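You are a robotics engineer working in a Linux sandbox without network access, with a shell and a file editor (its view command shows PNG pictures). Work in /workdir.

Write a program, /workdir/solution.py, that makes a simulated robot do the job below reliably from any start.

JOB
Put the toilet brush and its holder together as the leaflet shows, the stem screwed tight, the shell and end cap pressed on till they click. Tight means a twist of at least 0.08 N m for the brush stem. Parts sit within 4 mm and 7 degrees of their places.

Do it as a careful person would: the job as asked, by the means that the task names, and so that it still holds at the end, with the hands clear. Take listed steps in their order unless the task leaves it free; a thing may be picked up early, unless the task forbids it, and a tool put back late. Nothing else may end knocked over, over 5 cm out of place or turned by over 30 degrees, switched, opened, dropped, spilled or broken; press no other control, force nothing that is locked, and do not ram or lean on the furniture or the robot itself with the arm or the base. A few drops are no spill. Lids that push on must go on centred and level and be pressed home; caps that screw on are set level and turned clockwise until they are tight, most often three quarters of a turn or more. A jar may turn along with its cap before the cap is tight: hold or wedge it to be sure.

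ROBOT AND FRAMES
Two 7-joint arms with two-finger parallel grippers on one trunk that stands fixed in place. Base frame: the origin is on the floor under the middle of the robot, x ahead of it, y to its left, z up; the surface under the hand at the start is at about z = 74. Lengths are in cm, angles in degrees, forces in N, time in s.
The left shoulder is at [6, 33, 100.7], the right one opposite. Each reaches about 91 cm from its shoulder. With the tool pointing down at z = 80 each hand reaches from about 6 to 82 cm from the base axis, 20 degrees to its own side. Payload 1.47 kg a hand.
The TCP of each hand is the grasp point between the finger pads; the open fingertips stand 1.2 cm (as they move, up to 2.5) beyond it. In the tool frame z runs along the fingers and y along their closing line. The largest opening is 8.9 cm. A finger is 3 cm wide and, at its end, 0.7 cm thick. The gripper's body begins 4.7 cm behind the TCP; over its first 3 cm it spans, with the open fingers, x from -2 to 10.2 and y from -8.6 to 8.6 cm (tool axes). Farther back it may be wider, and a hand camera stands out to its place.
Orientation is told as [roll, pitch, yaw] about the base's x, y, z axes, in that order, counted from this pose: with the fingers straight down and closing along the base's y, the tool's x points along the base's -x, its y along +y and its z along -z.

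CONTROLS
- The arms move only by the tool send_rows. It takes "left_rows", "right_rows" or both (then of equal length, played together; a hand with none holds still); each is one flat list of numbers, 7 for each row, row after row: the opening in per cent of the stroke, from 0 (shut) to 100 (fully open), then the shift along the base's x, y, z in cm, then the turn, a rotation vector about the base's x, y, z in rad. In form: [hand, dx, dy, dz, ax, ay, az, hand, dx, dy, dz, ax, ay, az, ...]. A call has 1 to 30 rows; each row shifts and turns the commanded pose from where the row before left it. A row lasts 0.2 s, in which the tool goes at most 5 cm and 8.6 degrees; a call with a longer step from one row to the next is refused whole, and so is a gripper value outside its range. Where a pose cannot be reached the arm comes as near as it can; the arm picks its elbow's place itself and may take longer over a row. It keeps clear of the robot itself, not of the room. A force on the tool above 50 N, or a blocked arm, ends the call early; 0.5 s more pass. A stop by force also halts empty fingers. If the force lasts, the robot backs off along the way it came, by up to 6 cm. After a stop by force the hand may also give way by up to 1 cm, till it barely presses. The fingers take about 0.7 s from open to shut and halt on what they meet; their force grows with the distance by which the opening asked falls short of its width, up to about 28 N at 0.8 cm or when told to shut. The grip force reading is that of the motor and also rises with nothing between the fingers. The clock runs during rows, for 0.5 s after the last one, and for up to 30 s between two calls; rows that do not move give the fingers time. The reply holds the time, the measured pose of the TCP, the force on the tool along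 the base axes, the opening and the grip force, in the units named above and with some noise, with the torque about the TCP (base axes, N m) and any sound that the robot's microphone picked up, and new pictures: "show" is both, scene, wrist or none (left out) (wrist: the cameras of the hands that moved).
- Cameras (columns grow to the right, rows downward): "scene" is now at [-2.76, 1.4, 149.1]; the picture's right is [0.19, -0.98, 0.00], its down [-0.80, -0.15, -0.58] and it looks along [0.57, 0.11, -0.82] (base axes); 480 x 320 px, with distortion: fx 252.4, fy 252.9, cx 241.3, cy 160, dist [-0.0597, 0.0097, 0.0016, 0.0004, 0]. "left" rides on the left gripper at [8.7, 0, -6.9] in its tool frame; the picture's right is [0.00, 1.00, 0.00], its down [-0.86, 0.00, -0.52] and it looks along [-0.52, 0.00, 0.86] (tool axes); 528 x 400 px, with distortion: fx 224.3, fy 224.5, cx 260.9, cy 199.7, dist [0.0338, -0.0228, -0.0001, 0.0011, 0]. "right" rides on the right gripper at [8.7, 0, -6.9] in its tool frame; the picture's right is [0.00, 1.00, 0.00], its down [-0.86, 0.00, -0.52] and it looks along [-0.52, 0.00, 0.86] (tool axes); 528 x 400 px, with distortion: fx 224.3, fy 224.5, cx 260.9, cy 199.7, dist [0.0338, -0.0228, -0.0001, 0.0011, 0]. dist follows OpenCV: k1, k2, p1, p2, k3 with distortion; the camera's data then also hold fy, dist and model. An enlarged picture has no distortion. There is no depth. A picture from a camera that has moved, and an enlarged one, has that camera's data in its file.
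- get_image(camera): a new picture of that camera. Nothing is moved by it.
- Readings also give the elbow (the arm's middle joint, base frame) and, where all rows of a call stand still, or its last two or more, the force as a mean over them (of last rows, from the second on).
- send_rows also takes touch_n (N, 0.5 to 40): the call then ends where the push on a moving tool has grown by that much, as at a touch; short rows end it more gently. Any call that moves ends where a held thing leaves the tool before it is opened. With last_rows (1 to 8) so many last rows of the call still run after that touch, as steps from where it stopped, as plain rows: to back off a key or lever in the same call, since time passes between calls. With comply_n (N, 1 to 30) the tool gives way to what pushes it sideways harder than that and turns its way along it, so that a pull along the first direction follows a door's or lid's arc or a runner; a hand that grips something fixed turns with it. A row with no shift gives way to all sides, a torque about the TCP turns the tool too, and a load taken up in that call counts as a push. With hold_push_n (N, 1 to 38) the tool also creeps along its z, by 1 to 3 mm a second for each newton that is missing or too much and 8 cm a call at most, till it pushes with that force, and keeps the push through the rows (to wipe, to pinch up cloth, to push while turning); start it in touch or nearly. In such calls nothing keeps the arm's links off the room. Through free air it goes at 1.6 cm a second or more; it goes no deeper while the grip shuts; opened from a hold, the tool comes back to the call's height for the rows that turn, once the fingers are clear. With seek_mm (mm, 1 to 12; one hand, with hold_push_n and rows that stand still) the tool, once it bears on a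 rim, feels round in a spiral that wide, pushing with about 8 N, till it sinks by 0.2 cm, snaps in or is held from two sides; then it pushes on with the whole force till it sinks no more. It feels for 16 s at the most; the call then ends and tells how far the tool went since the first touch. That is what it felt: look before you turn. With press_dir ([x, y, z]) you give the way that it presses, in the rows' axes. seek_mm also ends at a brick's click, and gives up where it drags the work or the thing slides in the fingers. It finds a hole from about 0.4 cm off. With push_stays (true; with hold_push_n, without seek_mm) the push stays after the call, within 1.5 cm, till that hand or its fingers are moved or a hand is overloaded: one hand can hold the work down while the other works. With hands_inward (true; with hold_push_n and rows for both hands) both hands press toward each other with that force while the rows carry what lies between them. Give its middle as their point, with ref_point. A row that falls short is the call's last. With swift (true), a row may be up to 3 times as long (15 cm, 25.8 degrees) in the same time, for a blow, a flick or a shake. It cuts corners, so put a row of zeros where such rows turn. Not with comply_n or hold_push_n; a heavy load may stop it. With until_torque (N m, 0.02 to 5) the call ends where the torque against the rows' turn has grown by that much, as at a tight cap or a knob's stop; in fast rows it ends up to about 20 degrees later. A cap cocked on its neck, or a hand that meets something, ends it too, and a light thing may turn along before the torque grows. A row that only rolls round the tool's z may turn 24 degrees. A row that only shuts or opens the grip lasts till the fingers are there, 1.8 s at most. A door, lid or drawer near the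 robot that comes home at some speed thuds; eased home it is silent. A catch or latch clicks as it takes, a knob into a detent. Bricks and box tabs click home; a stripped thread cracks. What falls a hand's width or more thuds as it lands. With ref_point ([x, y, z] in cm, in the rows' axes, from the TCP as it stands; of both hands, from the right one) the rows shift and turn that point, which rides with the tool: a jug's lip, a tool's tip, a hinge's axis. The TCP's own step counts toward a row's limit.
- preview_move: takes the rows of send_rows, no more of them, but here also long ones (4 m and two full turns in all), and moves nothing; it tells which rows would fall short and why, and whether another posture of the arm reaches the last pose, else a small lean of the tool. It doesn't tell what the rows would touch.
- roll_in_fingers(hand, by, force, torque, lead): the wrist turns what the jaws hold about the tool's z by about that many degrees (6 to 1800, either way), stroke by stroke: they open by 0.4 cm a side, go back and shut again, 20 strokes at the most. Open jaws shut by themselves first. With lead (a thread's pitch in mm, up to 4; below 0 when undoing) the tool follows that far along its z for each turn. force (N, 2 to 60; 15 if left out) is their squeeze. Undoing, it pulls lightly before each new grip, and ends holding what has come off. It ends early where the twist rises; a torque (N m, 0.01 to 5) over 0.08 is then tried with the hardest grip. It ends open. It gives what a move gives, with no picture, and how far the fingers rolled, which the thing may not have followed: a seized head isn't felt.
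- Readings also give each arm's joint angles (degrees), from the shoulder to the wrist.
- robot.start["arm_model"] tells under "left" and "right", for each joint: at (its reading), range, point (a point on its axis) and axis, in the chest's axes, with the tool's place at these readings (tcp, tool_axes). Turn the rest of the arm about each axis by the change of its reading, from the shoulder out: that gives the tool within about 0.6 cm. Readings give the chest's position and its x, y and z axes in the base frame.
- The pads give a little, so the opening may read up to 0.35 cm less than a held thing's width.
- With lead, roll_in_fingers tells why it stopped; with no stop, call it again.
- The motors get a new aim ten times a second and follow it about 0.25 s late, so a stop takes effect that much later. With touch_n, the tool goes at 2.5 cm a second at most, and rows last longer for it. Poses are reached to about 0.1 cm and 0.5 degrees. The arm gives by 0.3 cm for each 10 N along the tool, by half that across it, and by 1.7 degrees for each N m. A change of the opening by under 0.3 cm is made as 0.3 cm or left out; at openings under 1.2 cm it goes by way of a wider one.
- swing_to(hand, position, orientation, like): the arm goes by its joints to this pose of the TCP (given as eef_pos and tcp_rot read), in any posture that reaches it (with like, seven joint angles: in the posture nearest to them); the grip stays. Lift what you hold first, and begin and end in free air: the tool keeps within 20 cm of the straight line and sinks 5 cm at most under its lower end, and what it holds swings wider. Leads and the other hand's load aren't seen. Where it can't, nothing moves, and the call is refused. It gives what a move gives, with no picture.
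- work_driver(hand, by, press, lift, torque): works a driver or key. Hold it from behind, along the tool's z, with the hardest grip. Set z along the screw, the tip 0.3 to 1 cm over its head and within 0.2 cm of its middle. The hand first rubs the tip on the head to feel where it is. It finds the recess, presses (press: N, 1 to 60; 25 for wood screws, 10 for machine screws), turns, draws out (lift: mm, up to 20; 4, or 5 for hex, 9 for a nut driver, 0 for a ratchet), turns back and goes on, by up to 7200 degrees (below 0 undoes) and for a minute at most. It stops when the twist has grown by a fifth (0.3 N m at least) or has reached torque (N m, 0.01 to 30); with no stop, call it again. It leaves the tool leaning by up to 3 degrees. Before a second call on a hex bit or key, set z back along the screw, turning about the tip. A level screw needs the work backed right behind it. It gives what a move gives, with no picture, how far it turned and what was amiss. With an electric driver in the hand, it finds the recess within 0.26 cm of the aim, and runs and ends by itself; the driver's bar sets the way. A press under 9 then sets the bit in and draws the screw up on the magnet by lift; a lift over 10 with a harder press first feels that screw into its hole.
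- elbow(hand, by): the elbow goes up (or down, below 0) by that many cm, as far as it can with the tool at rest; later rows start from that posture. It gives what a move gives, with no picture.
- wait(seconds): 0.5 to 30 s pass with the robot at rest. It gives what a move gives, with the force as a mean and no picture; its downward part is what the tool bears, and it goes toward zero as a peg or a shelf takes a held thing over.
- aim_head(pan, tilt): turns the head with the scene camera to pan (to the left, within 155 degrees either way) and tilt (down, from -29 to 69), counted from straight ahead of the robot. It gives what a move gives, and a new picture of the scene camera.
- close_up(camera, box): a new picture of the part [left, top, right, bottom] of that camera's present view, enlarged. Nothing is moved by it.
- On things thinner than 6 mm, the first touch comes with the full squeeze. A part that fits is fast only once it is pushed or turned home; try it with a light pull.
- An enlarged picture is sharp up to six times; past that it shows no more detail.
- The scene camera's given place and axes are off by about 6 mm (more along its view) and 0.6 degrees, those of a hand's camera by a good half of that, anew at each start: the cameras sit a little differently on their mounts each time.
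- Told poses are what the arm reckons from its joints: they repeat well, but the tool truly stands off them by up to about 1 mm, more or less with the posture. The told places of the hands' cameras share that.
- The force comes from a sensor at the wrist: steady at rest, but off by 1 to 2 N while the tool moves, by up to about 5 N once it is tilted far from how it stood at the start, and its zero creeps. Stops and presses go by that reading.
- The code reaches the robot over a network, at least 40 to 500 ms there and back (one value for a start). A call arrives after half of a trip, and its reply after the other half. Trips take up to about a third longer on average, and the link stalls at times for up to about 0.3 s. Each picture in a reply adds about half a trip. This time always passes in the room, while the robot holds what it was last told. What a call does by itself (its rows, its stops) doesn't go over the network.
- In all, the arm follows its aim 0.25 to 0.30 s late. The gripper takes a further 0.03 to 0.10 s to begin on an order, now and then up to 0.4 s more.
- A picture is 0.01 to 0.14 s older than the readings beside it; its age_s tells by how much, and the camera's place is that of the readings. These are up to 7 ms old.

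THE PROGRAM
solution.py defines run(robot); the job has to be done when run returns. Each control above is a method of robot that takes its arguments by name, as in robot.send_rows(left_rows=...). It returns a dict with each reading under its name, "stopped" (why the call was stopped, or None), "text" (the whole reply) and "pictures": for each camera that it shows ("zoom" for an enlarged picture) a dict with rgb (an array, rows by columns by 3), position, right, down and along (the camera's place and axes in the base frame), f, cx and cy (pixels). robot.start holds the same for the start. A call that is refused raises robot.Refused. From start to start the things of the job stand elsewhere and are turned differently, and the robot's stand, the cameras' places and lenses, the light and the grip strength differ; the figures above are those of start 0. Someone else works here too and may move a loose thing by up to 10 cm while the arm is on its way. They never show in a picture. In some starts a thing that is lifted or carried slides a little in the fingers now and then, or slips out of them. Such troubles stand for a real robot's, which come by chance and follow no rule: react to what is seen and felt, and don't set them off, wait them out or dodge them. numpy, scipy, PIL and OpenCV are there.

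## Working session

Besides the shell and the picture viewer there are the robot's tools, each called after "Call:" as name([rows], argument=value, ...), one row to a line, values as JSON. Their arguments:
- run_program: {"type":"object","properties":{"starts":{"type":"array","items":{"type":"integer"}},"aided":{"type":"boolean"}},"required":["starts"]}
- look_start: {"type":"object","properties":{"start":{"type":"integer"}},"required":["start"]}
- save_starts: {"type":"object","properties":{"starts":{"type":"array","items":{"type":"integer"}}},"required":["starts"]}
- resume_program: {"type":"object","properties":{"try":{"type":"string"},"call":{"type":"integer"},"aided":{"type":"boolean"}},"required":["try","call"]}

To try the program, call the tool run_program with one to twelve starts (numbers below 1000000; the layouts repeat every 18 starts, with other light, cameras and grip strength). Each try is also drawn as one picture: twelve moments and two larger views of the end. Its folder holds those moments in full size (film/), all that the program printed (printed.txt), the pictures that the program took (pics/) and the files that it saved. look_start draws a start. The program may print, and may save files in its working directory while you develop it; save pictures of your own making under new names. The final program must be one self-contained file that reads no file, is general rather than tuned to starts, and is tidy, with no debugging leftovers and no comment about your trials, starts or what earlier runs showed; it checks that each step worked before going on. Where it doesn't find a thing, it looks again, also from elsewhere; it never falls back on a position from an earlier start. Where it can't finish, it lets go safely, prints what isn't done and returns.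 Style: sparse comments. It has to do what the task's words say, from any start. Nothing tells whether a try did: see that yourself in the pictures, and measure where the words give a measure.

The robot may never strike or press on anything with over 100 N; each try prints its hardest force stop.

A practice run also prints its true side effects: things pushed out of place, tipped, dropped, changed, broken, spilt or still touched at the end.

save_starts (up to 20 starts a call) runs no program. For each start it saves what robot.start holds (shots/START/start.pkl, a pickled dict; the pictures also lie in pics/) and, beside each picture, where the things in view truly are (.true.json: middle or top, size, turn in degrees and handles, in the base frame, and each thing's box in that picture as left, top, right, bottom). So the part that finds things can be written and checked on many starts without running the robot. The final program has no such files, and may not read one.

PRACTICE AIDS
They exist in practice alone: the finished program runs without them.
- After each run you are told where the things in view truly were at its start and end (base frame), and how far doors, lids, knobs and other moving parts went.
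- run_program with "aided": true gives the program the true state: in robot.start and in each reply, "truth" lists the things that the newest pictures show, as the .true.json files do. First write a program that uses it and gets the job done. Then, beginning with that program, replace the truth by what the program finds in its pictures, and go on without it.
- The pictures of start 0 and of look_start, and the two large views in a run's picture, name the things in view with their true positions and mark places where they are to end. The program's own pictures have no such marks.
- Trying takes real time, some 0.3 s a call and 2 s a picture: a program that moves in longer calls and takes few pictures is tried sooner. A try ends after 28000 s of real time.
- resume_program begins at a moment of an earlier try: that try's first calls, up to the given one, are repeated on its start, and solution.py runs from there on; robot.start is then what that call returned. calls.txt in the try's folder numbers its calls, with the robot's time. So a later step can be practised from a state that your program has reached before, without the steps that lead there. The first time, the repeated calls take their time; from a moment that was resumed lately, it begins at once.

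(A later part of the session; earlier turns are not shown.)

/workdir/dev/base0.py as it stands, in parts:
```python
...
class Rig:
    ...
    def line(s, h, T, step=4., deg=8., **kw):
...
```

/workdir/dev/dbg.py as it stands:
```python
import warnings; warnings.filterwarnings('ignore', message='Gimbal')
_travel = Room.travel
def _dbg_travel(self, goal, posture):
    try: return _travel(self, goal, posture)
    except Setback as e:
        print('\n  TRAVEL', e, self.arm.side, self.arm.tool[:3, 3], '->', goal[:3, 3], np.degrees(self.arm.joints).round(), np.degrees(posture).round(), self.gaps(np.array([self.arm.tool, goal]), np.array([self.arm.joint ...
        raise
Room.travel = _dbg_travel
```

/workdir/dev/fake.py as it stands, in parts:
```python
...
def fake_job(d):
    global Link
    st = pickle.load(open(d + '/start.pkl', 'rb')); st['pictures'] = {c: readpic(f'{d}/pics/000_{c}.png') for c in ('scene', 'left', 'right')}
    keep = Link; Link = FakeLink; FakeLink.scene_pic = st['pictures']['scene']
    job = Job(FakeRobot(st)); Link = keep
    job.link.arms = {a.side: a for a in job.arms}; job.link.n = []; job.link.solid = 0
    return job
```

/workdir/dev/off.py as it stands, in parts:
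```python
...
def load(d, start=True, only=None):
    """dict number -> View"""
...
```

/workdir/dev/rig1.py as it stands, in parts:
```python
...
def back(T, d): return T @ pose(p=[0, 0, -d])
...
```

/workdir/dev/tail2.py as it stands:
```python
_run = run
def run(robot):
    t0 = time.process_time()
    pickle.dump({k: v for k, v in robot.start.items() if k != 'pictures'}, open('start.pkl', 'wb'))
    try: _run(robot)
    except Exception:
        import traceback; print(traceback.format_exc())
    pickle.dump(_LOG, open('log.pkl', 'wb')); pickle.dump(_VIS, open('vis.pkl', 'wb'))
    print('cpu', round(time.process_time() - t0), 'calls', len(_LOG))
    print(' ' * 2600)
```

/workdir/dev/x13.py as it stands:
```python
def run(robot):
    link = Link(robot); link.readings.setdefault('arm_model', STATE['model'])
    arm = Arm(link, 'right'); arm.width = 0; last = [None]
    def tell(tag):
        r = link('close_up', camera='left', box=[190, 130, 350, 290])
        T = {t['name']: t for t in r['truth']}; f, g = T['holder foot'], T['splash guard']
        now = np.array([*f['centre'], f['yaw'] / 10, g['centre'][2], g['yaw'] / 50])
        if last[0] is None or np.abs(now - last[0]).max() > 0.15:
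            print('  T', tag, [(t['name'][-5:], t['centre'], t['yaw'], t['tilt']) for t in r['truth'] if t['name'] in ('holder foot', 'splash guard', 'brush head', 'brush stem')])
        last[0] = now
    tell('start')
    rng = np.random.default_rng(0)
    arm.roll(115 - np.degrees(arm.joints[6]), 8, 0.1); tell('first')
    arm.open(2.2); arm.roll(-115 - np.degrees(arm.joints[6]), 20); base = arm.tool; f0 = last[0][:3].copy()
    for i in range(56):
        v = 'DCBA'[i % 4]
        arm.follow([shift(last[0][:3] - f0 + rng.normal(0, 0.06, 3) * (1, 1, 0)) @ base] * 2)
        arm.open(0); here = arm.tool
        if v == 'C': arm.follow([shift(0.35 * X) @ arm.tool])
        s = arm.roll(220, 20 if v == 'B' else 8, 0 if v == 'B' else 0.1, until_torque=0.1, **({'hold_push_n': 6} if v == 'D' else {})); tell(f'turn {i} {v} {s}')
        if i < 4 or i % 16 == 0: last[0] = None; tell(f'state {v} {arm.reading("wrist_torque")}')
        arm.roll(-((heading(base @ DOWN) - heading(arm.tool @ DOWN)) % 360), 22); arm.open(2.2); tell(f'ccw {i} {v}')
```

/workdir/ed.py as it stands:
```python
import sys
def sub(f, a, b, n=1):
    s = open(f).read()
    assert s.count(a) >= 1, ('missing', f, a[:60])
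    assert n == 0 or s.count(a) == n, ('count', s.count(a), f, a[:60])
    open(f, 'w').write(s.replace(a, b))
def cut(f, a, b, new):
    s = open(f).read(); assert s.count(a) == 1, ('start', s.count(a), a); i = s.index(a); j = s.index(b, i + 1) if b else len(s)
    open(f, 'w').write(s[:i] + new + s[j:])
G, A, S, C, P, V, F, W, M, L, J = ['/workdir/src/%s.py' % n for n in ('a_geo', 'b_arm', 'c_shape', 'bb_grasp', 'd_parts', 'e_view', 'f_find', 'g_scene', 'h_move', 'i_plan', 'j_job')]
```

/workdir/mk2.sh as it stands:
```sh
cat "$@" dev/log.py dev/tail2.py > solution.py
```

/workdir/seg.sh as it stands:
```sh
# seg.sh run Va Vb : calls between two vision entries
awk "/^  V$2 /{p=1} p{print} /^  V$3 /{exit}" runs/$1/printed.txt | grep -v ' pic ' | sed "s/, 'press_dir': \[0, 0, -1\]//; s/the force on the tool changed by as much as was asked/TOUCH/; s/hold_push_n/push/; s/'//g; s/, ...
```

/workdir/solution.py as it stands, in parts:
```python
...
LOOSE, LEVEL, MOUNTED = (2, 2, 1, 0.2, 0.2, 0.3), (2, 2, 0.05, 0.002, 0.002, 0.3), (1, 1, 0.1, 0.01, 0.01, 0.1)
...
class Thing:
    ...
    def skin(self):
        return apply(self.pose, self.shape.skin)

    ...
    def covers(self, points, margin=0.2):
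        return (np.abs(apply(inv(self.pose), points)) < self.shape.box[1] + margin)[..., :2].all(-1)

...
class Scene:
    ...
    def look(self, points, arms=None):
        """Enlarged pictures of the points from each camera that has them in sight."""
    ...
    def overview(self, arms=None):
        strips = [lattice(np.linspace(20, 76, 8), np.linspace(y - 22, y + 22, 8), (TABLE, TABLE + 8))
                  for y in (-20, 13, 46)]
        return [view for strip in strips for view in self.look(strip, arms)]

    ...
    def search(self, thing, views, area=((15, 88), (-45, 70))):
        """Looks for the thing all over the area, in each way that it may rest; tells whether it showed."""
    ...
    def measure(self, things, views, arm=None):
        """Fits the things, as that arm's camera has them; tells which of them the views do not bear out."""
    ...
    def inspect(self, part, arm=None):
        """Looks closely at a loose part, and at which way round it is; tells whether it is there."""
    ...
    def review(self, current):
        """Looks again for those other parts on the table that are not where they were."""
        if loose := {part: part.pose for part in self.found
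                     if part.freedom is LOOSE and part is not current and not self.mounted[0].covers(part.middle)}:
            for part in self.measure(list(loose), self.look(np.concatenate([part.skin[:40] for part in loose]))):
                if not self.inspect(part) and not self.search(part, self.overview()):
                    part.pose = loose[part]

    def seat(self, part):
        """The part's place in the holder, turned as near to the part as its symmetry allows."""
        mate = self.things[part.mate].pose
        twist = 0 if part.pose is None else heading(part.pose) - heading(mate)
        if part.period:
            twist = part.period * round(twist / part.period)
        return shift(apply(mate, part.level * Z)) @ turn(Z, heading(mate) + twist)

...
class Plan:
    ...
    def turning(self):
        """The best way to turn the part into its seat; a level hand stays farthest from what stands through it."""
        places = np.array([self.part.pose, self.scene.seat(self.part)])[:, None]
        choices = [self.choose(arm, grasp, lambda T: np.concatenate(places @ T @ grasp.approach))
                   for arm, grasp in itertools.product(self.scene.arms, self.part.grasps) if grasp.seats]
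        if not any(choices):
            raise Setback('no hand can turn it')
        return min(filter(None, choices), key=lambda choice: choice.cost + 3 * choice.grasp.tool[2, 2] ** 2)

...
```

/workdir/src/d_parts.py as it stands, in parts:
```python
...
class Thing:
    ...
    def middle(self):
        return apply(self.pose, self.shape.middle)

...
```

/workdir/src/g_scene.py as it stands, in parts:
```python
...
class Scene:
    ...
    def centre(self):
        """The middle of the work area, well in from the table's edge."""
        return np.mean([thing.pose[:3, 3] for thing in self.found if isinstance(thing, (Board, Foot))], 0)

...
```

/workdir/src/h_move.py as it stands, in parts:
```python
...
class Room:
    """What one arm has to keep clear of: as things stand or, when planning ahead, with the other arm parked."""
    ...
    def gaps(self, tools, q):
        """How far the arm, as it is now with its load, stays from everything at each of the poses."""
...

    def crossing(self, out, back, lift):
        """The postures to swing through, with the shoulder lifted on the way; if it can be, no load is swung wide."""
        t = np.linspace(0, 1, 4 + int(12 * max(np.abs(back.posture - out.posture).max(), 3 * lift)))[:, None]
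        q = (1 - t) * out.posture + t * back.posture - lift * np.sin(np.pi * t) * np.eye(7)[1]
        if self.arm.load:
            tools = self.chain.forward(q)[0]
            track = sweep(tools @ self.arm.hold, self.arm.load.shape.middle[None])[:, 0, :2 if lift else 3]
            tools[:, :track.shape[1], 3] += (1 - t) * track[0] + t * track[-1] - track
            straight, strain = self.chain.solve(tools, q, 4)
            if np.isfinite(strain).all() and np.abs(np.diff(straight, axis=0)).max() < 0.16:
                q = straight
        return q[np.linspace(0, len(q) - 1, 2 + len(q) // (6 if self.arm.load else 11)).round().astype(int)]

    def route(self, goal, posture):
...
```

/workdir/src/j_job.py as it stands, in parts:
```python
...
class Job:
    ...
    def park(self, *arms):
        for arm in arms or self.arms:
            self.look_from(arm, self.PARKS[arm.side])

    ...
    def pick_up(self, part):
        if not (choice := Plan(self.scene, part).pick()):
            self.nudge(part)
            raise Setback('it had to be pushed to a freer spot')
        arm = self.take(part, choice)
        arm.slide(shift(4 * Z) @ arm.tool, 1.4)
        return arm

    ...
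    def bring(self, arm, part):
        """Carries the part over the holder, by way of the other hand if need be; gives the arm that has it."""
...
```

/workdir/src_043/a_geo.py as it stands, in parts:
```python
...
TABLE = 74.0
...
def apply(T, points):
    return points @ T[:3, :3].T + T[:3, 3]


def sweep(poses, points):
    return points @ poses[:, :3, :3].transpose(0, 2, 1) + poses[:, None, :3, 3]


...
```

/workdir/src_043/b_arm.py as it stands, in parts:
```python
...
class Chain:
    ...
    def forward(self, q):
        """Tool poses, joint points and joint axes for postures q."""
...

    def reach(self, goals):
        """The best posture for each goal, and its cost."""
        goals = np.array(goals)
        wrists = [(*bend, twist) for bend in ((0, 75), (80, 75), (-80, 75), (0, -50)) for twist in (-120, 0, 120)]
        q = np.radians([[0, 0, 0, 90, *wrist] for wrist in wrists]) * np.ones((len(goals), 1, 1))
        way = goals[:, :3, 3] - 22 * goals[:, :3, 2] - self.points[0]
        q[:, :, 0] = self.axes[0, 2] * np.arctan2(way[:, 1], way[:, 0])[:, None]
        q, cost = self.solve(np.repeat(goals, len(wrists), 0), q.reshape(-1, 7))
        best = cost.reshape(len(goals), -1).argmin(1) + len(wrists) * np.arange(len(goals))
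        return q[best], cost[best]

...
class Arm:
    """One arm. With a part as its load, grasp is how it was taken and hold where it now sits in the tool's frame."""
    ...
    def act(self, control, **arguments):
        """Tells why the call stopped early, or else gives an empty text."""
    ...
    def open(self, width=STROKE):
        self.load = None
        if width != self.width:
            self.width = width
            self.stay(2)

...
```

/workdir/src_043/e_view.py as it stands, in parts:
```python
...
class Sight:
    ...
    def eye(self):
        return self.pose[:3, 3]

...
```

```bash
cd /workdir && cat > /tmp/e.py <<'E'
from ed import *
cut(W, '''        """Looks again for those other parts on the table''', "    def seat(", '''        """Looks again for those other loose parts that are not where they were; one on the holder stays there."""
        if loose := {part: part.pose for part in self.found if part.freedom is LOOSE and part is not current}:
            for part in self.measure(list(loose), self.look(np.concatenate([part.skin[:40] for part in loose]))):
                if not (self.mounted[0].covers(part.middle) or self.inspect(part) or self.search(part, self.overview())):
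                    part.pose = loose[part]

''')
sub(L, "lambda T: np.concatenate(places @ T @ grasp.approach))", "lambda T: np.concatenate(places @ T @ grasp.approach), 2)")
E
PYTHONPATH=. python3 /tmp/e.py; cat src/*.py > solution.py; awk 'length > 120' solution.py; cat dev/env.py dev/fake.py dev/t23.py | cut -c1-240
```

```text
                if not (self.mounted[0].covers(part.middle) or self.inspect(part) or self.search(part, self.overview())):
import os; os.environ['OMP_NUM_THREADS'] = os.environ['OPENBLAS_NUM_THREADS'] = '1'
import glob
for f in sorted(glob.glob('/workdir/src/*.py')) + ['/workdir/dev/off.py']: exec(compile(open(f).read(), f, 'exec'))
cv2.setNumThreads(1)
SETS = sorted(glob.glob('runs/01[67]_start*'), key=lambda d: int(d.split('start')[1]) % 18)
def num(d): return int(d.split('start')[1])
def short(t): return type(t).__name__.lower()
# offline scene from a survey set
class FakeLink(Link):
    def __call__(self, control, **kw):
        if control == 'aim_head': return {'pictures': {'scene': self.scene_pic}}
        if control == 'swing_to':
            self.n.append('swing'); self.put(kw['hand'], pose(Rotation.from_euler('xyz', kw['orientation'], degrees=True).as_matrix(), kw['position']) @ DOWN, np.radians(kw['like'])); return {'stopped': None}
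        assert control == 'send_rows', control
        side = 'left' if 'left_rows' in kw else 'right'; arm = self.arms[side]; T = arm.tool; q = arm.joints[None]
        rows = np.reshape(kw[side + '_rows'], (-1, 7)); self.n.append(len(rows))
        assert norm(rows[:, 1:4], axis=1).max() < 5 and np.degrees(norm(rows[:, 4:], axis=1)).max() < 8.6
        for r in rows:
            T = pose(cv2.Rodrigues(r[4:])[0] @ T[:3, :3], T[:3, 3] + r[1:4]); q = arm.chain.solve([T], q, 8)[0]
        self.put(side, T, q[0]); self.readings[side + '_opening'] = max(rows[-1, 0] * STROKE / 100, self.solid)
        return {'stopped': None}
    def put(self, side, T, q):
        self.readings.update({side + '_eef_pos': T[:3, 3], side + '_tcp_rot': Rotation.from_matrix((T @ DOWN)[:3, :3]).as_euler('xyz', degrees=True), side + '_joint angles': np.degrees(q)})
def fake_job(d):
    global Link
    st = pickle.load(open(d + '/start.pkl', 'rb')); st['pictures'] = {c: readpic(f'{d}/pics/000_{c}.png') for c in ('scene', 'left', 'right')}
    keep = Link; Link = FakeLink; FakeLink.scene_pic = st['pictures']['scene']
    job = Job(FakeRobot(st)); Link = keep
    job.link.arms = {a.side: a for a in job.arms}; job.link.n = []; job.link.solid = 0
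    return job
src = open('dev/t9.py').read().split('\n', 1); exec(src[0])
_go = Room.go
def go(self, route, goal):
    if route and self.arm.load:
        q = route[1]; legs = [l[-1] for l in np.array_split(np.arange(len(q)), 1 + len(q) // LEG)]; pts = [q[0], *q[legs]]
        fine = np.concatenate([np.linspace(a, b, 8) for a, b in zip(pts, pts[1:])])
        p = sweep(self.chain.forward(fine)[0] @ self.arm.hold, self.arm.load.shape.middle[None])[:, 0]
        a, b = self.arm.load.middle, apply(goal @ self.arm.hold, self.arm.load.shape.middle)
        u = unit((b - a)[:2]); side = np.abs((p - a)[:, :2] @ [u[1], -u[0]]).max()
        sys.stderr.write(f'{L} {self.arm.load.name} side {side:.0f} x {p[:, 0].min():.0f}..{p[:, 0].max():.0f} ({a[0]:.0f},{b[0]:.0f}) z {p[:, 2].max():.0f} ({a[2]:.0f},{b[2]:.0f}) legs {len(legs)} edge {p[:, 0].min() - EDGE(self):.0f} ends
    _go(self, route, goal)
Room.go = go
EDGE = lambda room: (sc.things["rack"].pose[0, 3] + sc.things["board"].pose[0, 3]) / 2 - 20.5
LEG = int(sys.argv.pop(1))
exec(src[1])
```

```bash
cd /workdir && cat > /tmp/e.py <<'E'
from ed import *
sub(W, '''                if not (self.mounted[0].covers(part.middle) or self.inspect(part) or self.search(part, self.overview())):
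''', '''                stays = self.mounted[0].covers(part.middle)
                if not (stays or self.inspect(part) or self.search(part, self.overview())):
''')
E
PYTHONPATH=. python3 /tmp/e.py; cat > dev/t23.py <<'E'
src = open('dev/t9.py').read().split('\n', 1); exec(src[0])
_go = Room.go; _route = Room.route
def route(self, *a):
    t = time.process_time(); r = _route(self, *a); self.cpu = time.process_time() - t; return r
def go(self, route, goal):
    if route and self.arm.load:
        pts = route[1]
        fine = np.concatenate([np.linspace(a, b, 8) for a, b in zip(pts, pts[1:])]); tools = self.chain.forward(fine)[0]
        p = sweep(tools @ self.arm.hold, self.arm.load.shape.middle[None])[:, 0]
        a, b = self.arm.load.middle, apply(goal @ self.arm.hold, self.arm.load.shape.middle)
        ex = 0.7 * (p[:, 2] - TABLE) + np.abs(p[:, 0] - sc.centre[0] - 5)
        sys.stderr.write(f'{L} {self.arm.load.name} exp {ex.max():.0f} mean {ex.mean():.0f} x {p[:, 0].min():.0f}..{p[:, 0].max():.0f} ({a[0]:.0f},{b[0]:.0f}) z {p[:, 2].max():.0f} ({a[2]:.0f},{b[2]:.0f}) legs {len(pts) - 1} gap {self.gaps(tools, fine).min():.1f} cpu {self.cpu:.1f}\n')
    _go(self, route, goal)
Room.go = go; Room.route = route
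exec(src[1])
E
cat > dev/bulge.sh <<'E'
(python dev/t23.py 0 1 2 3 4 5 6 7 2> /tmp/a.txt >/tmp/a1.txt & python dev/t23.py 8 9 10 12 13 14 15 2> /tmp/b.txt >/tmp/b1.txt; wait); cat /tmp/a.txt /tmp/b.txt | awk '($4 > 30 && $2 !~ /cap|grip/) || $4 > 38 || $NF > 4'; cat /tmp/a.txt /tmp/b.txt | awk '{n[$2]++; s[$2]+=$4; m[$2]+=$6; c[$2]+=$NF; g[$2]+=$(NF-2)} END {for (k in n) printf "%s n%d max %.0f mean %.0f cpu %.1f gap %.1f\n", k, n[k], s[k]/n[k], m[k]/n[k], c[k]/n[k], g[k]/n[k]}'; grep FAIL /tmp/a1.txt /tmp/b1.txt
E
bash dev/bulge.sh
```

```text
1 shell exp 33 mean 22 x 41..48 (41,48) z 106 (88,84) legs 7 gap 2.1 cpu 2.0
2 shell exp 63 mean 44 x 51..75 (51,54) z 136 (96,83) legs 6 gap 2.1 cpu 1.5
2 head exp 31 mean 27 x 35..54 (35,54) z 105 (85,96) legs 4 gap 2.9 cpu 0.4
3 shell exp 36 mean 23 x 20..48 (20,48) z 89 (84,83) legs 4 gap 4.0 cpu 0.3
7 grip exp 40 mean 34 x 36..47 (40,51) z 117 (82,113) legs 5 gap 3.3 cpu 0.9
8 shell exp 49 mean 31 x 41..69 (69,41) z 114 (84,96) legs 4 gap 4.0 cpu 11.0
8 shell exp 31 mean 19 x 41..48 (41,48) z 108 (96,83) legs 5 gap 2.1 cpu 0.9
9 head exp 31 mean 28 x 30..41 (30,41) z 102 (85,96) legs 4 gap 2.9 cpu 0.5
9 stem exp 31 mean 19 x 39..53 (53,41) z 106 (87,102) legs 3 gap 1.3 cpu 0.2
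12 head exp 28 mean 23 x 41..49 (41,49) z 111 (79,96) legs 5 gap 1.8 cpu 4.9
14 head exp 31 mean 26 x 40..53 (40,53) z 108 (85,96) legs 4 gap 2.9 cpu 0.4
15 cap exp 31 mean 28 x 54..63 (63,54) z 116 (79,110) legs 7 gap 4.0 cpu 8.5
guard n15 max 23 mean 19 cpu 0.4 gap 3.3
cap n15 max 31 mean 25 cpu 1.2 gap 2.7
shell n20 max 26 mean 19 cpu 1.1 gap 3.3
cup n15 max 20 mean 16 cpu 0.3 gap 3.8
head n15 max 26 mean 23 cpu 0.6 gap 3.0
grip n15 max 34 mean 25 cpu 0.4 gap 3.1
stem n26 max 21 mean 16 cpu 0.3 gap 2.4
```

```bash
cd /workdir && cat > dev/t40.py <<'E'
exec(open('dev/env.py').read()); exec(open('dev/fake.py').read())
# carry benchmark: shell/cup put at the places seen in runs, in each run's own scene
import time
runs = sorted({d.split('start')[1]: d for d in sorted(glob.glob('runs/03[78]_*') + glob.glob('runs/04[36]_*')) if os.path.exists(d + '/vis.pkl')}.values())
half = int(sys.argv[1]); only = sys.argv[2:]
_go = Room.go
def go(self, route, goal):
    if route and self.arm.load:
        pts = route[1]
        fine = np.concatenate([np.linspace(a, b, 8) for a, b in zip(pts, pts[1:])]); tools = self.chain.forward(fine)[0]
        p = sweep(tools @ self.arm.hold, self.arm.load.shape.middle[None])[:, 0]
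        ex = 0.7 * (p[:, 2] - TABLE) + np.abs(p[:, 0] - sc.centre[0] - 5); EX.append((np.maximum(0, ex - 22) ** 2).sum() / 800)
        print(f'| exp {ex.max():.0f} x{p[:, 0].max():.0f} z{p[:, 2].max():.0f} legs {len(pts) - 1} gap {self.gaps(tools, fine).min():.1f} dq', *np.degrees(pts[-1] - pts[0]).round().astype(int), end=' ')
    _go(self, route, goal)
Room.go = go
shut = Arm.shut_on; act = Arm.act
def shut_on(self, part, grasp): job.link.solid = grasp.width; shut(self, part, grasp)
def act2(self, control, **kw):
    job.link.solid = self.grasp.width if self.load else job.link.solid if self.width == 0 else 0
    return act(self, control, **kw)
Arm.shut_on = shut_on; Arm.act = act2
for d in runs[half::2] if not only else [r for r in runs if r.split('start')[1] in only]:
    job = fake_job(d); sc = job.scene; EX = []
    V = next(v for v in pickle.load(open(d + '/vis.pkl', 'rb')) if v['things'] == ['shell'] and v['arm'])
    for n, t in sc.things.items(): t.pose = V['after'][n]
    sc.clutter = V['clutter']; sc.inspect = lambda part, arm=None: True
    job.park(); part = sc.things['shell']; t0 = time.process_time(); print(d.split('start')[1], part.middle[:2].round(), end=' ')
    try: job.bring(job.pick_up(part), part)
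    except Setback as e: print('FAIL', e, end=' ')
    print(f'cpu {time.process_time() - t0:.0f} harm {sum(EX):.1f}', flush=True)
E
cat > dev/carry.sh <<'E'
(python dev/t40.py 0 > /tmp/a.txt 2>&1 & python dev/t40.py 1 > /tmp/b.txt 2>&1; wait); cat /tmp/a.txt /tmp/b.txt | awk '$NF > 2 || /FAIL/' | cut -c1-250; cat /tmp/a.txt /tmp/b.txt | awk '{h+=$NF; c+=$(NF-2)} END {print NR, "harm", h, "cpu", c}'; cat /tmp/a.txt /tmp/b.txt | grep -o 'gap [0-9.]*' | sort | head -4 | tr '\n' ' '; cat /tmp/a.txt /tmp/b.txt | grep -o 'legs [0-9]*' | awk '{s+=$2} END {print "legs", s}'
E
bash dev/carry.sh
```

```text
/workdir/src/b_arm.py:180: UserWarning: Gimbal lock detected. Setting third angle to zero since it is not possible to uniquely determine all angles.
188 [67. 57.] | exp 49 x69 z114 legs 4 gap 4.0 dq -54 -21 90 45 54 54 -56 | exp 31 x48 z108 legs 5 gap 2.1 dq 50 68 -1 -97 -93 -10 -48 cpu 11 harm 7.3
184 [73. 56.] | exp 62 x84 z123 legs 5 gap 4.0 dq 33 -48 18 48 105 105 40 cpu 2 harm 41.5
1030 [73. 56.] | exp 62 x84 z123 legs 5 gap 4.0 dq 33 -48 18 48 105 105 40 cpu 2 harm 41.1
1034 [67. 56.] | exp 49 x69 z114 legs 4 gap 4.0 dq -55 -23 91 45 53 54 -56 | exp 31 x48 z108 legs 5 gap 2.1 dq 50 67 -1 -96 -93 -11 -48 cpu 11 harm 6.7
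1029 [23. 37.] | exp 36 x45 z102 legs 5 gap 4.0 dq -5 13 3 -19 104 -21 -27 | exp 19 x48 z100 legs 4 gap 2.1 dq 46 23 -1 -39 -73 -25 24 cpu 5 harm 3.2
33 harm 103.1 cpu 74
gap  gap  gap 1.2 gap 1.2 legs 170
```

```bash
cd /workdir && cat > /tmp/e.py <<'E'
from ed import *
cut(M, "    def crossing(", "    def route(", '''    def crossing(self, out, back, lift):
        """The postures to swing through between two exits, lifted on the way; a load stays over the straight line."""
        arm, span = self.arm, max(np.abs(back.posture - out.posture).max(), 3 * lift) + 0.33
        t = np.linspace(0, 1, 2 + int(span * (2 if arm.load else 1.1)))[:, None]
        arch = lift * np.sin(np.pi * t)
        q = (1 - t) * out.posture + t * back.posture - arch * np.eye(7)[1]
        if not arm.load:
            return q
        middle = apply(arm.hold, arm.load.shape.middle)
        track = (1 - t) * apply(out.tool, middle) + t * apply(back.tool, middle) + 30 * arch * Z
        return self.chain.steer(q, middle, track)

''')
sub(A, "    def reach(self, goals):", '''    def steer(self, q, point, track):
        """Postures near q that have this point of the tool's frame on the track."""
        for _ in range(6):
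            T, points, axes = self.forward(q)
            places = sweep(T, point[None])
            J = np.cross(axes, places - points)
            step = J @ inv(J.transpose(0, 2, 1) @ J + 100 * np.eye(3)) @ (track - places[:, 0])[..., None]
            q = np.clip(q + step[..., 0], np.minimum(q, self.low + 0.15), np.maximum(q, self.high - 0.15))
        return q

    def reach(self, goals):''')
E
PYTHONPATH=. python3 /tmp/e.py; bash dev/carry.sh; grep -E '^(184|188|1029|196) ' /tmp/a.txt /tmp/b.txt | cut -c11-220; bash dev/bulge.sh
```

```text
/workdir/dev/t40.py:14: UserWarning: Gimbal lock detected. Setting third angle to zero since it is not possible to uniquely determine all angles.
  _go(self, route, goal)
/workdir/src/b_arm.py:190: UserWarning: Gimbal lock detected. Setting third angle to zero since it is not possible to uniquely determine all angles.
1029 [23. 37.] | exp 36 x45 z102 legs 5 gap 4.0 dq -5 13 3 -19 104 -21 -27 | exp 23 x48 z102 legs 4 gap 2.1 dq 46 29 -1 -37 -72 -28 16 cpu 4 harm 3.2
35 harm 5 cpu 60
gap  gap  gap 1.2 gap 1.2 legs 174
:188 [67. 57.] | exp 24 x53 z101 legs 6 gap 4.0 dq -97 -33 125 -3 41 64 -40 | exp 31 x48 z108 legs 5 gap 2.1 dq 50 68 -1 -97 -93 -10 -48 cpu 6 harm 0.5
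:184 [73. 56.] | exp 26 x68 z93 legs 5 gap 2.1 dq 32 -20 19 27 108 95 44 cpu 2 harm 0.1
:196 [63. 48.] | exp 24 x62 z89 legs 3 gap 3.1 dq 36 2 3 30 42 30 -54 | exp 25 x48 z100 legs 4 gap 2.1 dq 47 33 -4 -58 -93 -27 -95 cpu 3 harm 0.0
:1029 [23. 37.] | exp 36 x45 z102 legs 5 gap 4.0 dq -5 13 3 -19 104 -21 -27 | exp 23 x48 z102 legs 4 gap 2.1 dq 46 29 -1 -37 -72 -28 16 cpu 4 harm 3.2
1 shell exp 33 mean 22 x 41..48 (41,48) z 106 (88,84) legs 7 gap 2.1 cpu 1.5
3 shell exp 36 mean 23 x 20..48 (20,48) z 89 (84,83) legs 4 gap 4.0 cpu 0.3
4 cap exp 27 mean 25 x 46..55 (55,55) z 110 (79,110) legs 5 gap 2.2 cpu 4.2
7 grip exp 47 mean 38 x 36..43 (40,51) z 121 (82,113) legs 5 gap 4.0 cpu 1.6
7 cap exp 42 mean 24 x 45..58 (61,51) z 118 (79,110) legs 4 gap 3.7 cpu 1.6
8 shell exp 45 mean 30 x 41..69 (69,41) z 108 (84,96) legs 4 gap 3.4 cpu 3.2
8 shell exp 31 mean 19 x 41..48 (41,48) z 108 (96,83) legs 5 gap 2.1 cpu 0.7
9 stem exp 31 mean 19 x 39..53 (53,41) z 106 (87,102) legs 3 gap 1.3 cpu 0.2
15 cap exp 31 mean 28 x 54..63 (63,54) z 116 (79,110) legs 7 gap 4.0 cpu 7.4
guard n15 max 22 mean 18 cpu 0.3 gap 3.3
cap n15 max 32 mean 25 cpu 1.4 gap 3.1
shell n20 max 23 mean 17 cpu 0.6 gap 3.2
cup n15 max 19 mean 16 cpu 0.3 gap 3.8
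head n15 max 24 mean 22 cpu 0.4 gap 3.0
grip n15 max 35 mean 25 cpu 0.5 gap 3.0
stem n26 max 21 mean 16 cpu 0.3 gap 2.4
```

```bash
cd /workdir && cat src/*.py > solution.py; grep -v ' pic ' runs/046_start1029/printed.txt | sed -n '/>> insert .* cap/,$p' | grep -v ' swin ' | sed "s/'press_dir': \[0, 0, -1\]//; s/'hold_push_n'/hp/; s/the commanded pose.*//; s/the force on the tool changed by as much as was asked//" | cut -c1-200 | head -52
```

```text
>> insert left cap
  V68 measure lrs cap [ 48.3    9.51 109.85] l1 e0.76/1.11 err[-0.   0.   0.2] ; stem [48.3   9.58 98.36] l0 e0.75/0.93 err[ 0.  -0.   0.1]
 #458 t815 send5 L  [48.36, 9.38, 110.49] [-0.2, 19.1, 115.1] F [0.0, 0.5, -0.8] op 2.47 
 #459 t817 send8 L {'touch_n': 5} [48.4, 9.44, 109.1] [-0.3, 19.8, 115.1] F [-0.2, 0.2, 3.4] op 2.47 
 #460 t820 send6 L {hp: 16.0, } [48.5, 9.45, 109.09] [-0.7, 20.3, 115.0] F [-0.8, 0.2, 15.6] op 2.47 
 #461 t822 send6 L {hp: 20, } [48.45, 9.44, 109.05] [-0.8, 20.3, 115.1] F [-0.4, 0.0, 19.7] op 2.47 
 #462 t824 send6 L {hp: 2, } [48.24, 9.42, 109.05] [0.6, 18.7, 115.2] F [-0.1, -0.5, 2.1] op 2.47 
 #463 t825 send2 L  [48.27, 9.45, 108.85] [0.6, 18.7, 115.2] F [-0.2, -0.1, -0.7] op 4.48 
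 #464 t828 send7 L  [47.58, 10.93, 113.59] [0.6, 18.8, 115.3] F [-0.3, -0.1, -1.2] op 4.48 
>> press cap 
 #465 t829 send2 L  [47.61, 10.93, 113.6] [1.1, 18.7, 115.4] F [0.1, 0.3, -1.2] op 8.89 
 #468 t834 send2 L  [48.3, 9.58, 117.02] [0.2, -0.3, 153.0] F [-0.5, 0.1, -1.2] op 8.89 
  V69 measure lrs cap [ 48.35   9.57 106.76] l0 e1.01/1.05 err[ 0.  -0.   0.1] ; stem [48.38  9.54 98.51] l0 e0.63/0.93 err[ 0.1 -0.1  0.2]
 #472 t838 send2 L  [48.29, 9.57, 117.03] [0.2, -0.3, 153.0] F [-0.4, 0.0, -1.2] op 0.0 
 #473 t839 send2 L  [48.39, 9.59, 117.25] [-0.2, 0.1, 156.6] F [-0.1, 0.0, -0.7] op 0.0 
 #474 t844 send21 L {'touch_n': 6} [48.41, 9.53, 110.1] [0.2, 0.6, 156.6] F [-0.4, 0.5, 4.6] op 0.0 
 #475 t846 send6 L {hp: 15, } [48.41, 9.49, 110.07] [0.3, 1.1, 156.6] F [-0.7, 0.7, 15.3] op 0.0 
 #476 t849 send6 L {hp: 25, } [48.48, 9.55, 110.06] [0.2, 1.0, 156.6] F [-0.8, 0.8, 24.6] op 0.0 
 #477 t851 send6 L {hp: 32, } [48.45, 9.39, 110.04] [0.5, 1.0, 156.6] F [-0.9, 0.9, 32.7] op 0.0 
 #478 t853 send6 L {hp: 38, } [48.5, 9.54, 110.01] [0.0, 0.9, 156.6] F [-0.4, 0.6, 37.6] op 0.0 
 #479 t855 send6 L {hp: 38, } [48.4, 9.47, 110.04] [0.0, 1.0, 156.6] F [-0.6, 0.4, 39.2] op 0.0 
 #480 t857 send6 L {hp: 2, } [48.15, 9.76, 110.13] [0.2, -1.6, 156.5] F [-0.2, 0.2, 2.1] op 0.0 
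 #481 t859 send2 L  [48.16, 9.74, 110.14] [0.6, -1.7, 156.5] F [0.1, 0.2, 2.6] op 2.01 
 #482 t861 send8 L  [48.35, 9.58, 116.99] [-0.5, -0.5, 156.6] F [0.0, 0.1, -1.1] op 2.01 
>> press cap 
 #483 t863 send2 L  [48.35, 9.58, 116.97] [-0.4, 0.0, 156.5] F [-0.5, 0.6, -0.5] op 8.89 
 #485 t866 send2 L  [48.37, 9.59, 117.22] [-0.4, 0.0, 156.6] F [0.0, 0.1, -0.6] op 8.89 
  V70 measure lrs cap [ 48.38   9.59 106.77] l0 e0.93/1.03 err[ 0.1 -0.   0.1] ; stem [48.41  9.56 98.59] l0 e0.60/0.88 err[ 0.1 -0.   0.3]
 #489 t870 send2 L  [48.38, 9.57, 117.19] [-0.2, 0.2, 156.5] F [0.2, 0.2, -0.9] op 0.0 
 #490 t871 send2 L  [48.36, 9.59, 117.26] [-0.2, 0.2, 155.5] F [-0.1, 0.2, -0.7] op 0.0 
 #491 t876 send21 L {'touch_n': 6} [48.43, 9.62, 110.1] [0.2, 0.1, 155.5] F [-0.4, 0.3, 4.5] op 0.0 
 #492 t878 send6 L {hp: 15, } [48.48, 9.58, 110.07] [0.2, 0.7, 155.6] F [-0.7, 1.1, 15.1] op 0.0 
 #493 t880 send6 L {hp: 25, } [48.47, 9.58, 110.05] [0.4, 0.5, 155.6] F [-0.9, 1.1, 24.8] op 0.0 
 #494 t882 send6 L {hp: 32, } [48.49, 9.59, 110.03] [0.0, 0.8, 155.1] F [-0.5, 1.1, 32.6] op 0.0 
 #495 t884 send6 L {hp: 38, } [48.48, 9.56, 110.02] [0.3, 0.4, 155.5] F [-0.3, 0.5, 38.3] op 0.0 
 #496 t886 send6 L {hp: 38, } [48.46, 9.63, 110.02] [0.2, 0.1, 155.5] F [-0.2, 0.1, 38.3] op 0.0 
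 #497 t889 send6 L {hp: 2, } [48.21, 9.77, 110.15] [0.1, -2.1, 155.5] F [0.1, -0.1, 2.0] op 0.0 
 #498 t890 send2 L  [48.13, 9.73, 110.14] [0.2, -1.9, 155.6] F [0.4, -0.2, 2.6] op 2.01 
 #499 t893 send8 L  [48.37, 9.67, 116.99] [0.0, -0.5, 155.5] F [-0.5, 0.6, -0.8] op 2.01 
cap: it did not click
>> attempt cap
 #502 t900 send2 L  [33.91, 60.11, 113.14] [-0.1, -23.9, -67.9] F [-0.3, 0.3, -0.9] op 2.01 
 #503 t902 send2 L  [33.94, 60.1, 113.07] [0.1, -24.0, -68.1] F [-0.8, 0.3, -0.6] op 8.89 
  V71 measure lrs foot [48.3   9.69 75.  ] l0 e1.03/1.07 err[ 0.1 -0.   0.1] ; stem [48.34  9.6  98.31] l0 e1.10/1.33 err[0. 0. 0.]
  V72 measure lrs cap [ 48.38   9.65 106.74] l0 e1.15/1.19 err[0.1 0.1 0. ]
  flip cap [-0.  0.  1.] 1.124
>> press cap 
 #512 t912 send2 L  [48.34, 9.74, 117.16] [0.4, 0.5, 159.5] F [-0.6, 0.5, -0.6] op 8.89 
  V73 measure lrs cap [ 48.37   9.63 106.73] l0 e0.97/1.02 err[0.1 0.  0. ] ; stem [48.37  9.6  98.29] l0 e0.70/1.01 err[ 0.1  0.  -0. ]
 #516 t916 send2 L  [48.32, 9.73, 117.16] [0.4, 0.5, 159.5] F [-0.4, 0.5, -0.5] op 0.0 
 #517 t918 send2 L  [48.32, 9.59, 117.23] [0.0, 0.1, 159.0] F [-0.2, 0.2, -0.8] op 0.0 
 #518 t923 send21 L {'touch_n': 6} [48.41, 9.61, 110.12] [-0.1, -0.1, 159.0] F [-0.3, 0.2, -0.2] op 0.0 stopped in row 21 (left hand): ; 
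```

```bash
cd /workdir && grep -v ' pic ' runs/046_start1029/printed.txt | sed -n '/#519 /,$p' | grep -v ' swin ' | sed "s/'press_dir': \[0, 0, -1\]//; s/'hold_push_n'/hp/; s/the commanded pose.*//; s/the force on the tool changed by as much as was asked//" | grep -E 'hp|>>' | cut -c1-130 | head -16; cat > dev/clicks.py <<'E'
import pickle, sys, glob, numpy as np
for d in sorted(sum((glob.glob(f'runs/{a}*') for a in sys.argv[1:]), [])):
    try: L = pickle.load(open(f'{d}/log.pkl', 'rb'))
    except Exception: continue
    out = []; n38 = 0
    for e in L:
        n38 += e[2].get('hold_push_n') == 38
        if e[5] and 'snap' in e[5]:
            out.append(f"{e[2].get('hold_push_n', 0):.0f}" + (f'x{n38}' if n38 else '')); n38 = 0
    if out: print(d.split('start')[1] + ':' + '/'.join(out), end='  ')
E
python3 dev/clicks.py 037 038 043 046
```

```text
 #520 t927 send6 L {hp: 15, } [48.45, 9.53, 110.07] [0.0, 0.8, 159.0] F [-0.7, 0.7, 15.1] op 0.0 
 #521 t929 send6 L {hp: 25, } [48.54, 9.51, 110.05] [0.0, 0.9, 159.0] F [-0.7, 0.7, 25.8] op 0.0 
 #522 t931 send6 L {hp: 32, } [48.58, 9.58, 109.94] [0.1, 0.3, 159.0] F [-1.1, 0.4, 31.8] op 0.0 heard: snap
 #523 t933 send6 L {hp: 2, } [48.2, 9.72, 110.04] [0.0, -1.4, 159.0] F [-0.2, 0.0, 1.7] op 0.0 
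187:25  188:32/32  189:25/20  190:32  191:25/38x1  193:25/20  195:25/16  181:25/25  184:25/25  185:25  187:25/20  190:32/16  192:25/16  196:32/16  197:25/16  1017:25/32  1018:25/16  1019:32/25  1020:25/25  1021:25/16  1022:25/16  1023:25  1024:25/16  1025:32/16  1026:25/16  1027:25/25  1028:25/25  1029:25/32x4  1031:32/32  1032:32/20  1033:25/20  1034:25/16  
```

```bash
cd /workdir && bash mk2.sh src/*.py && python3 -c "import ast;ast.parse(open('solution.py').read())"
```

```text
(no output)
```

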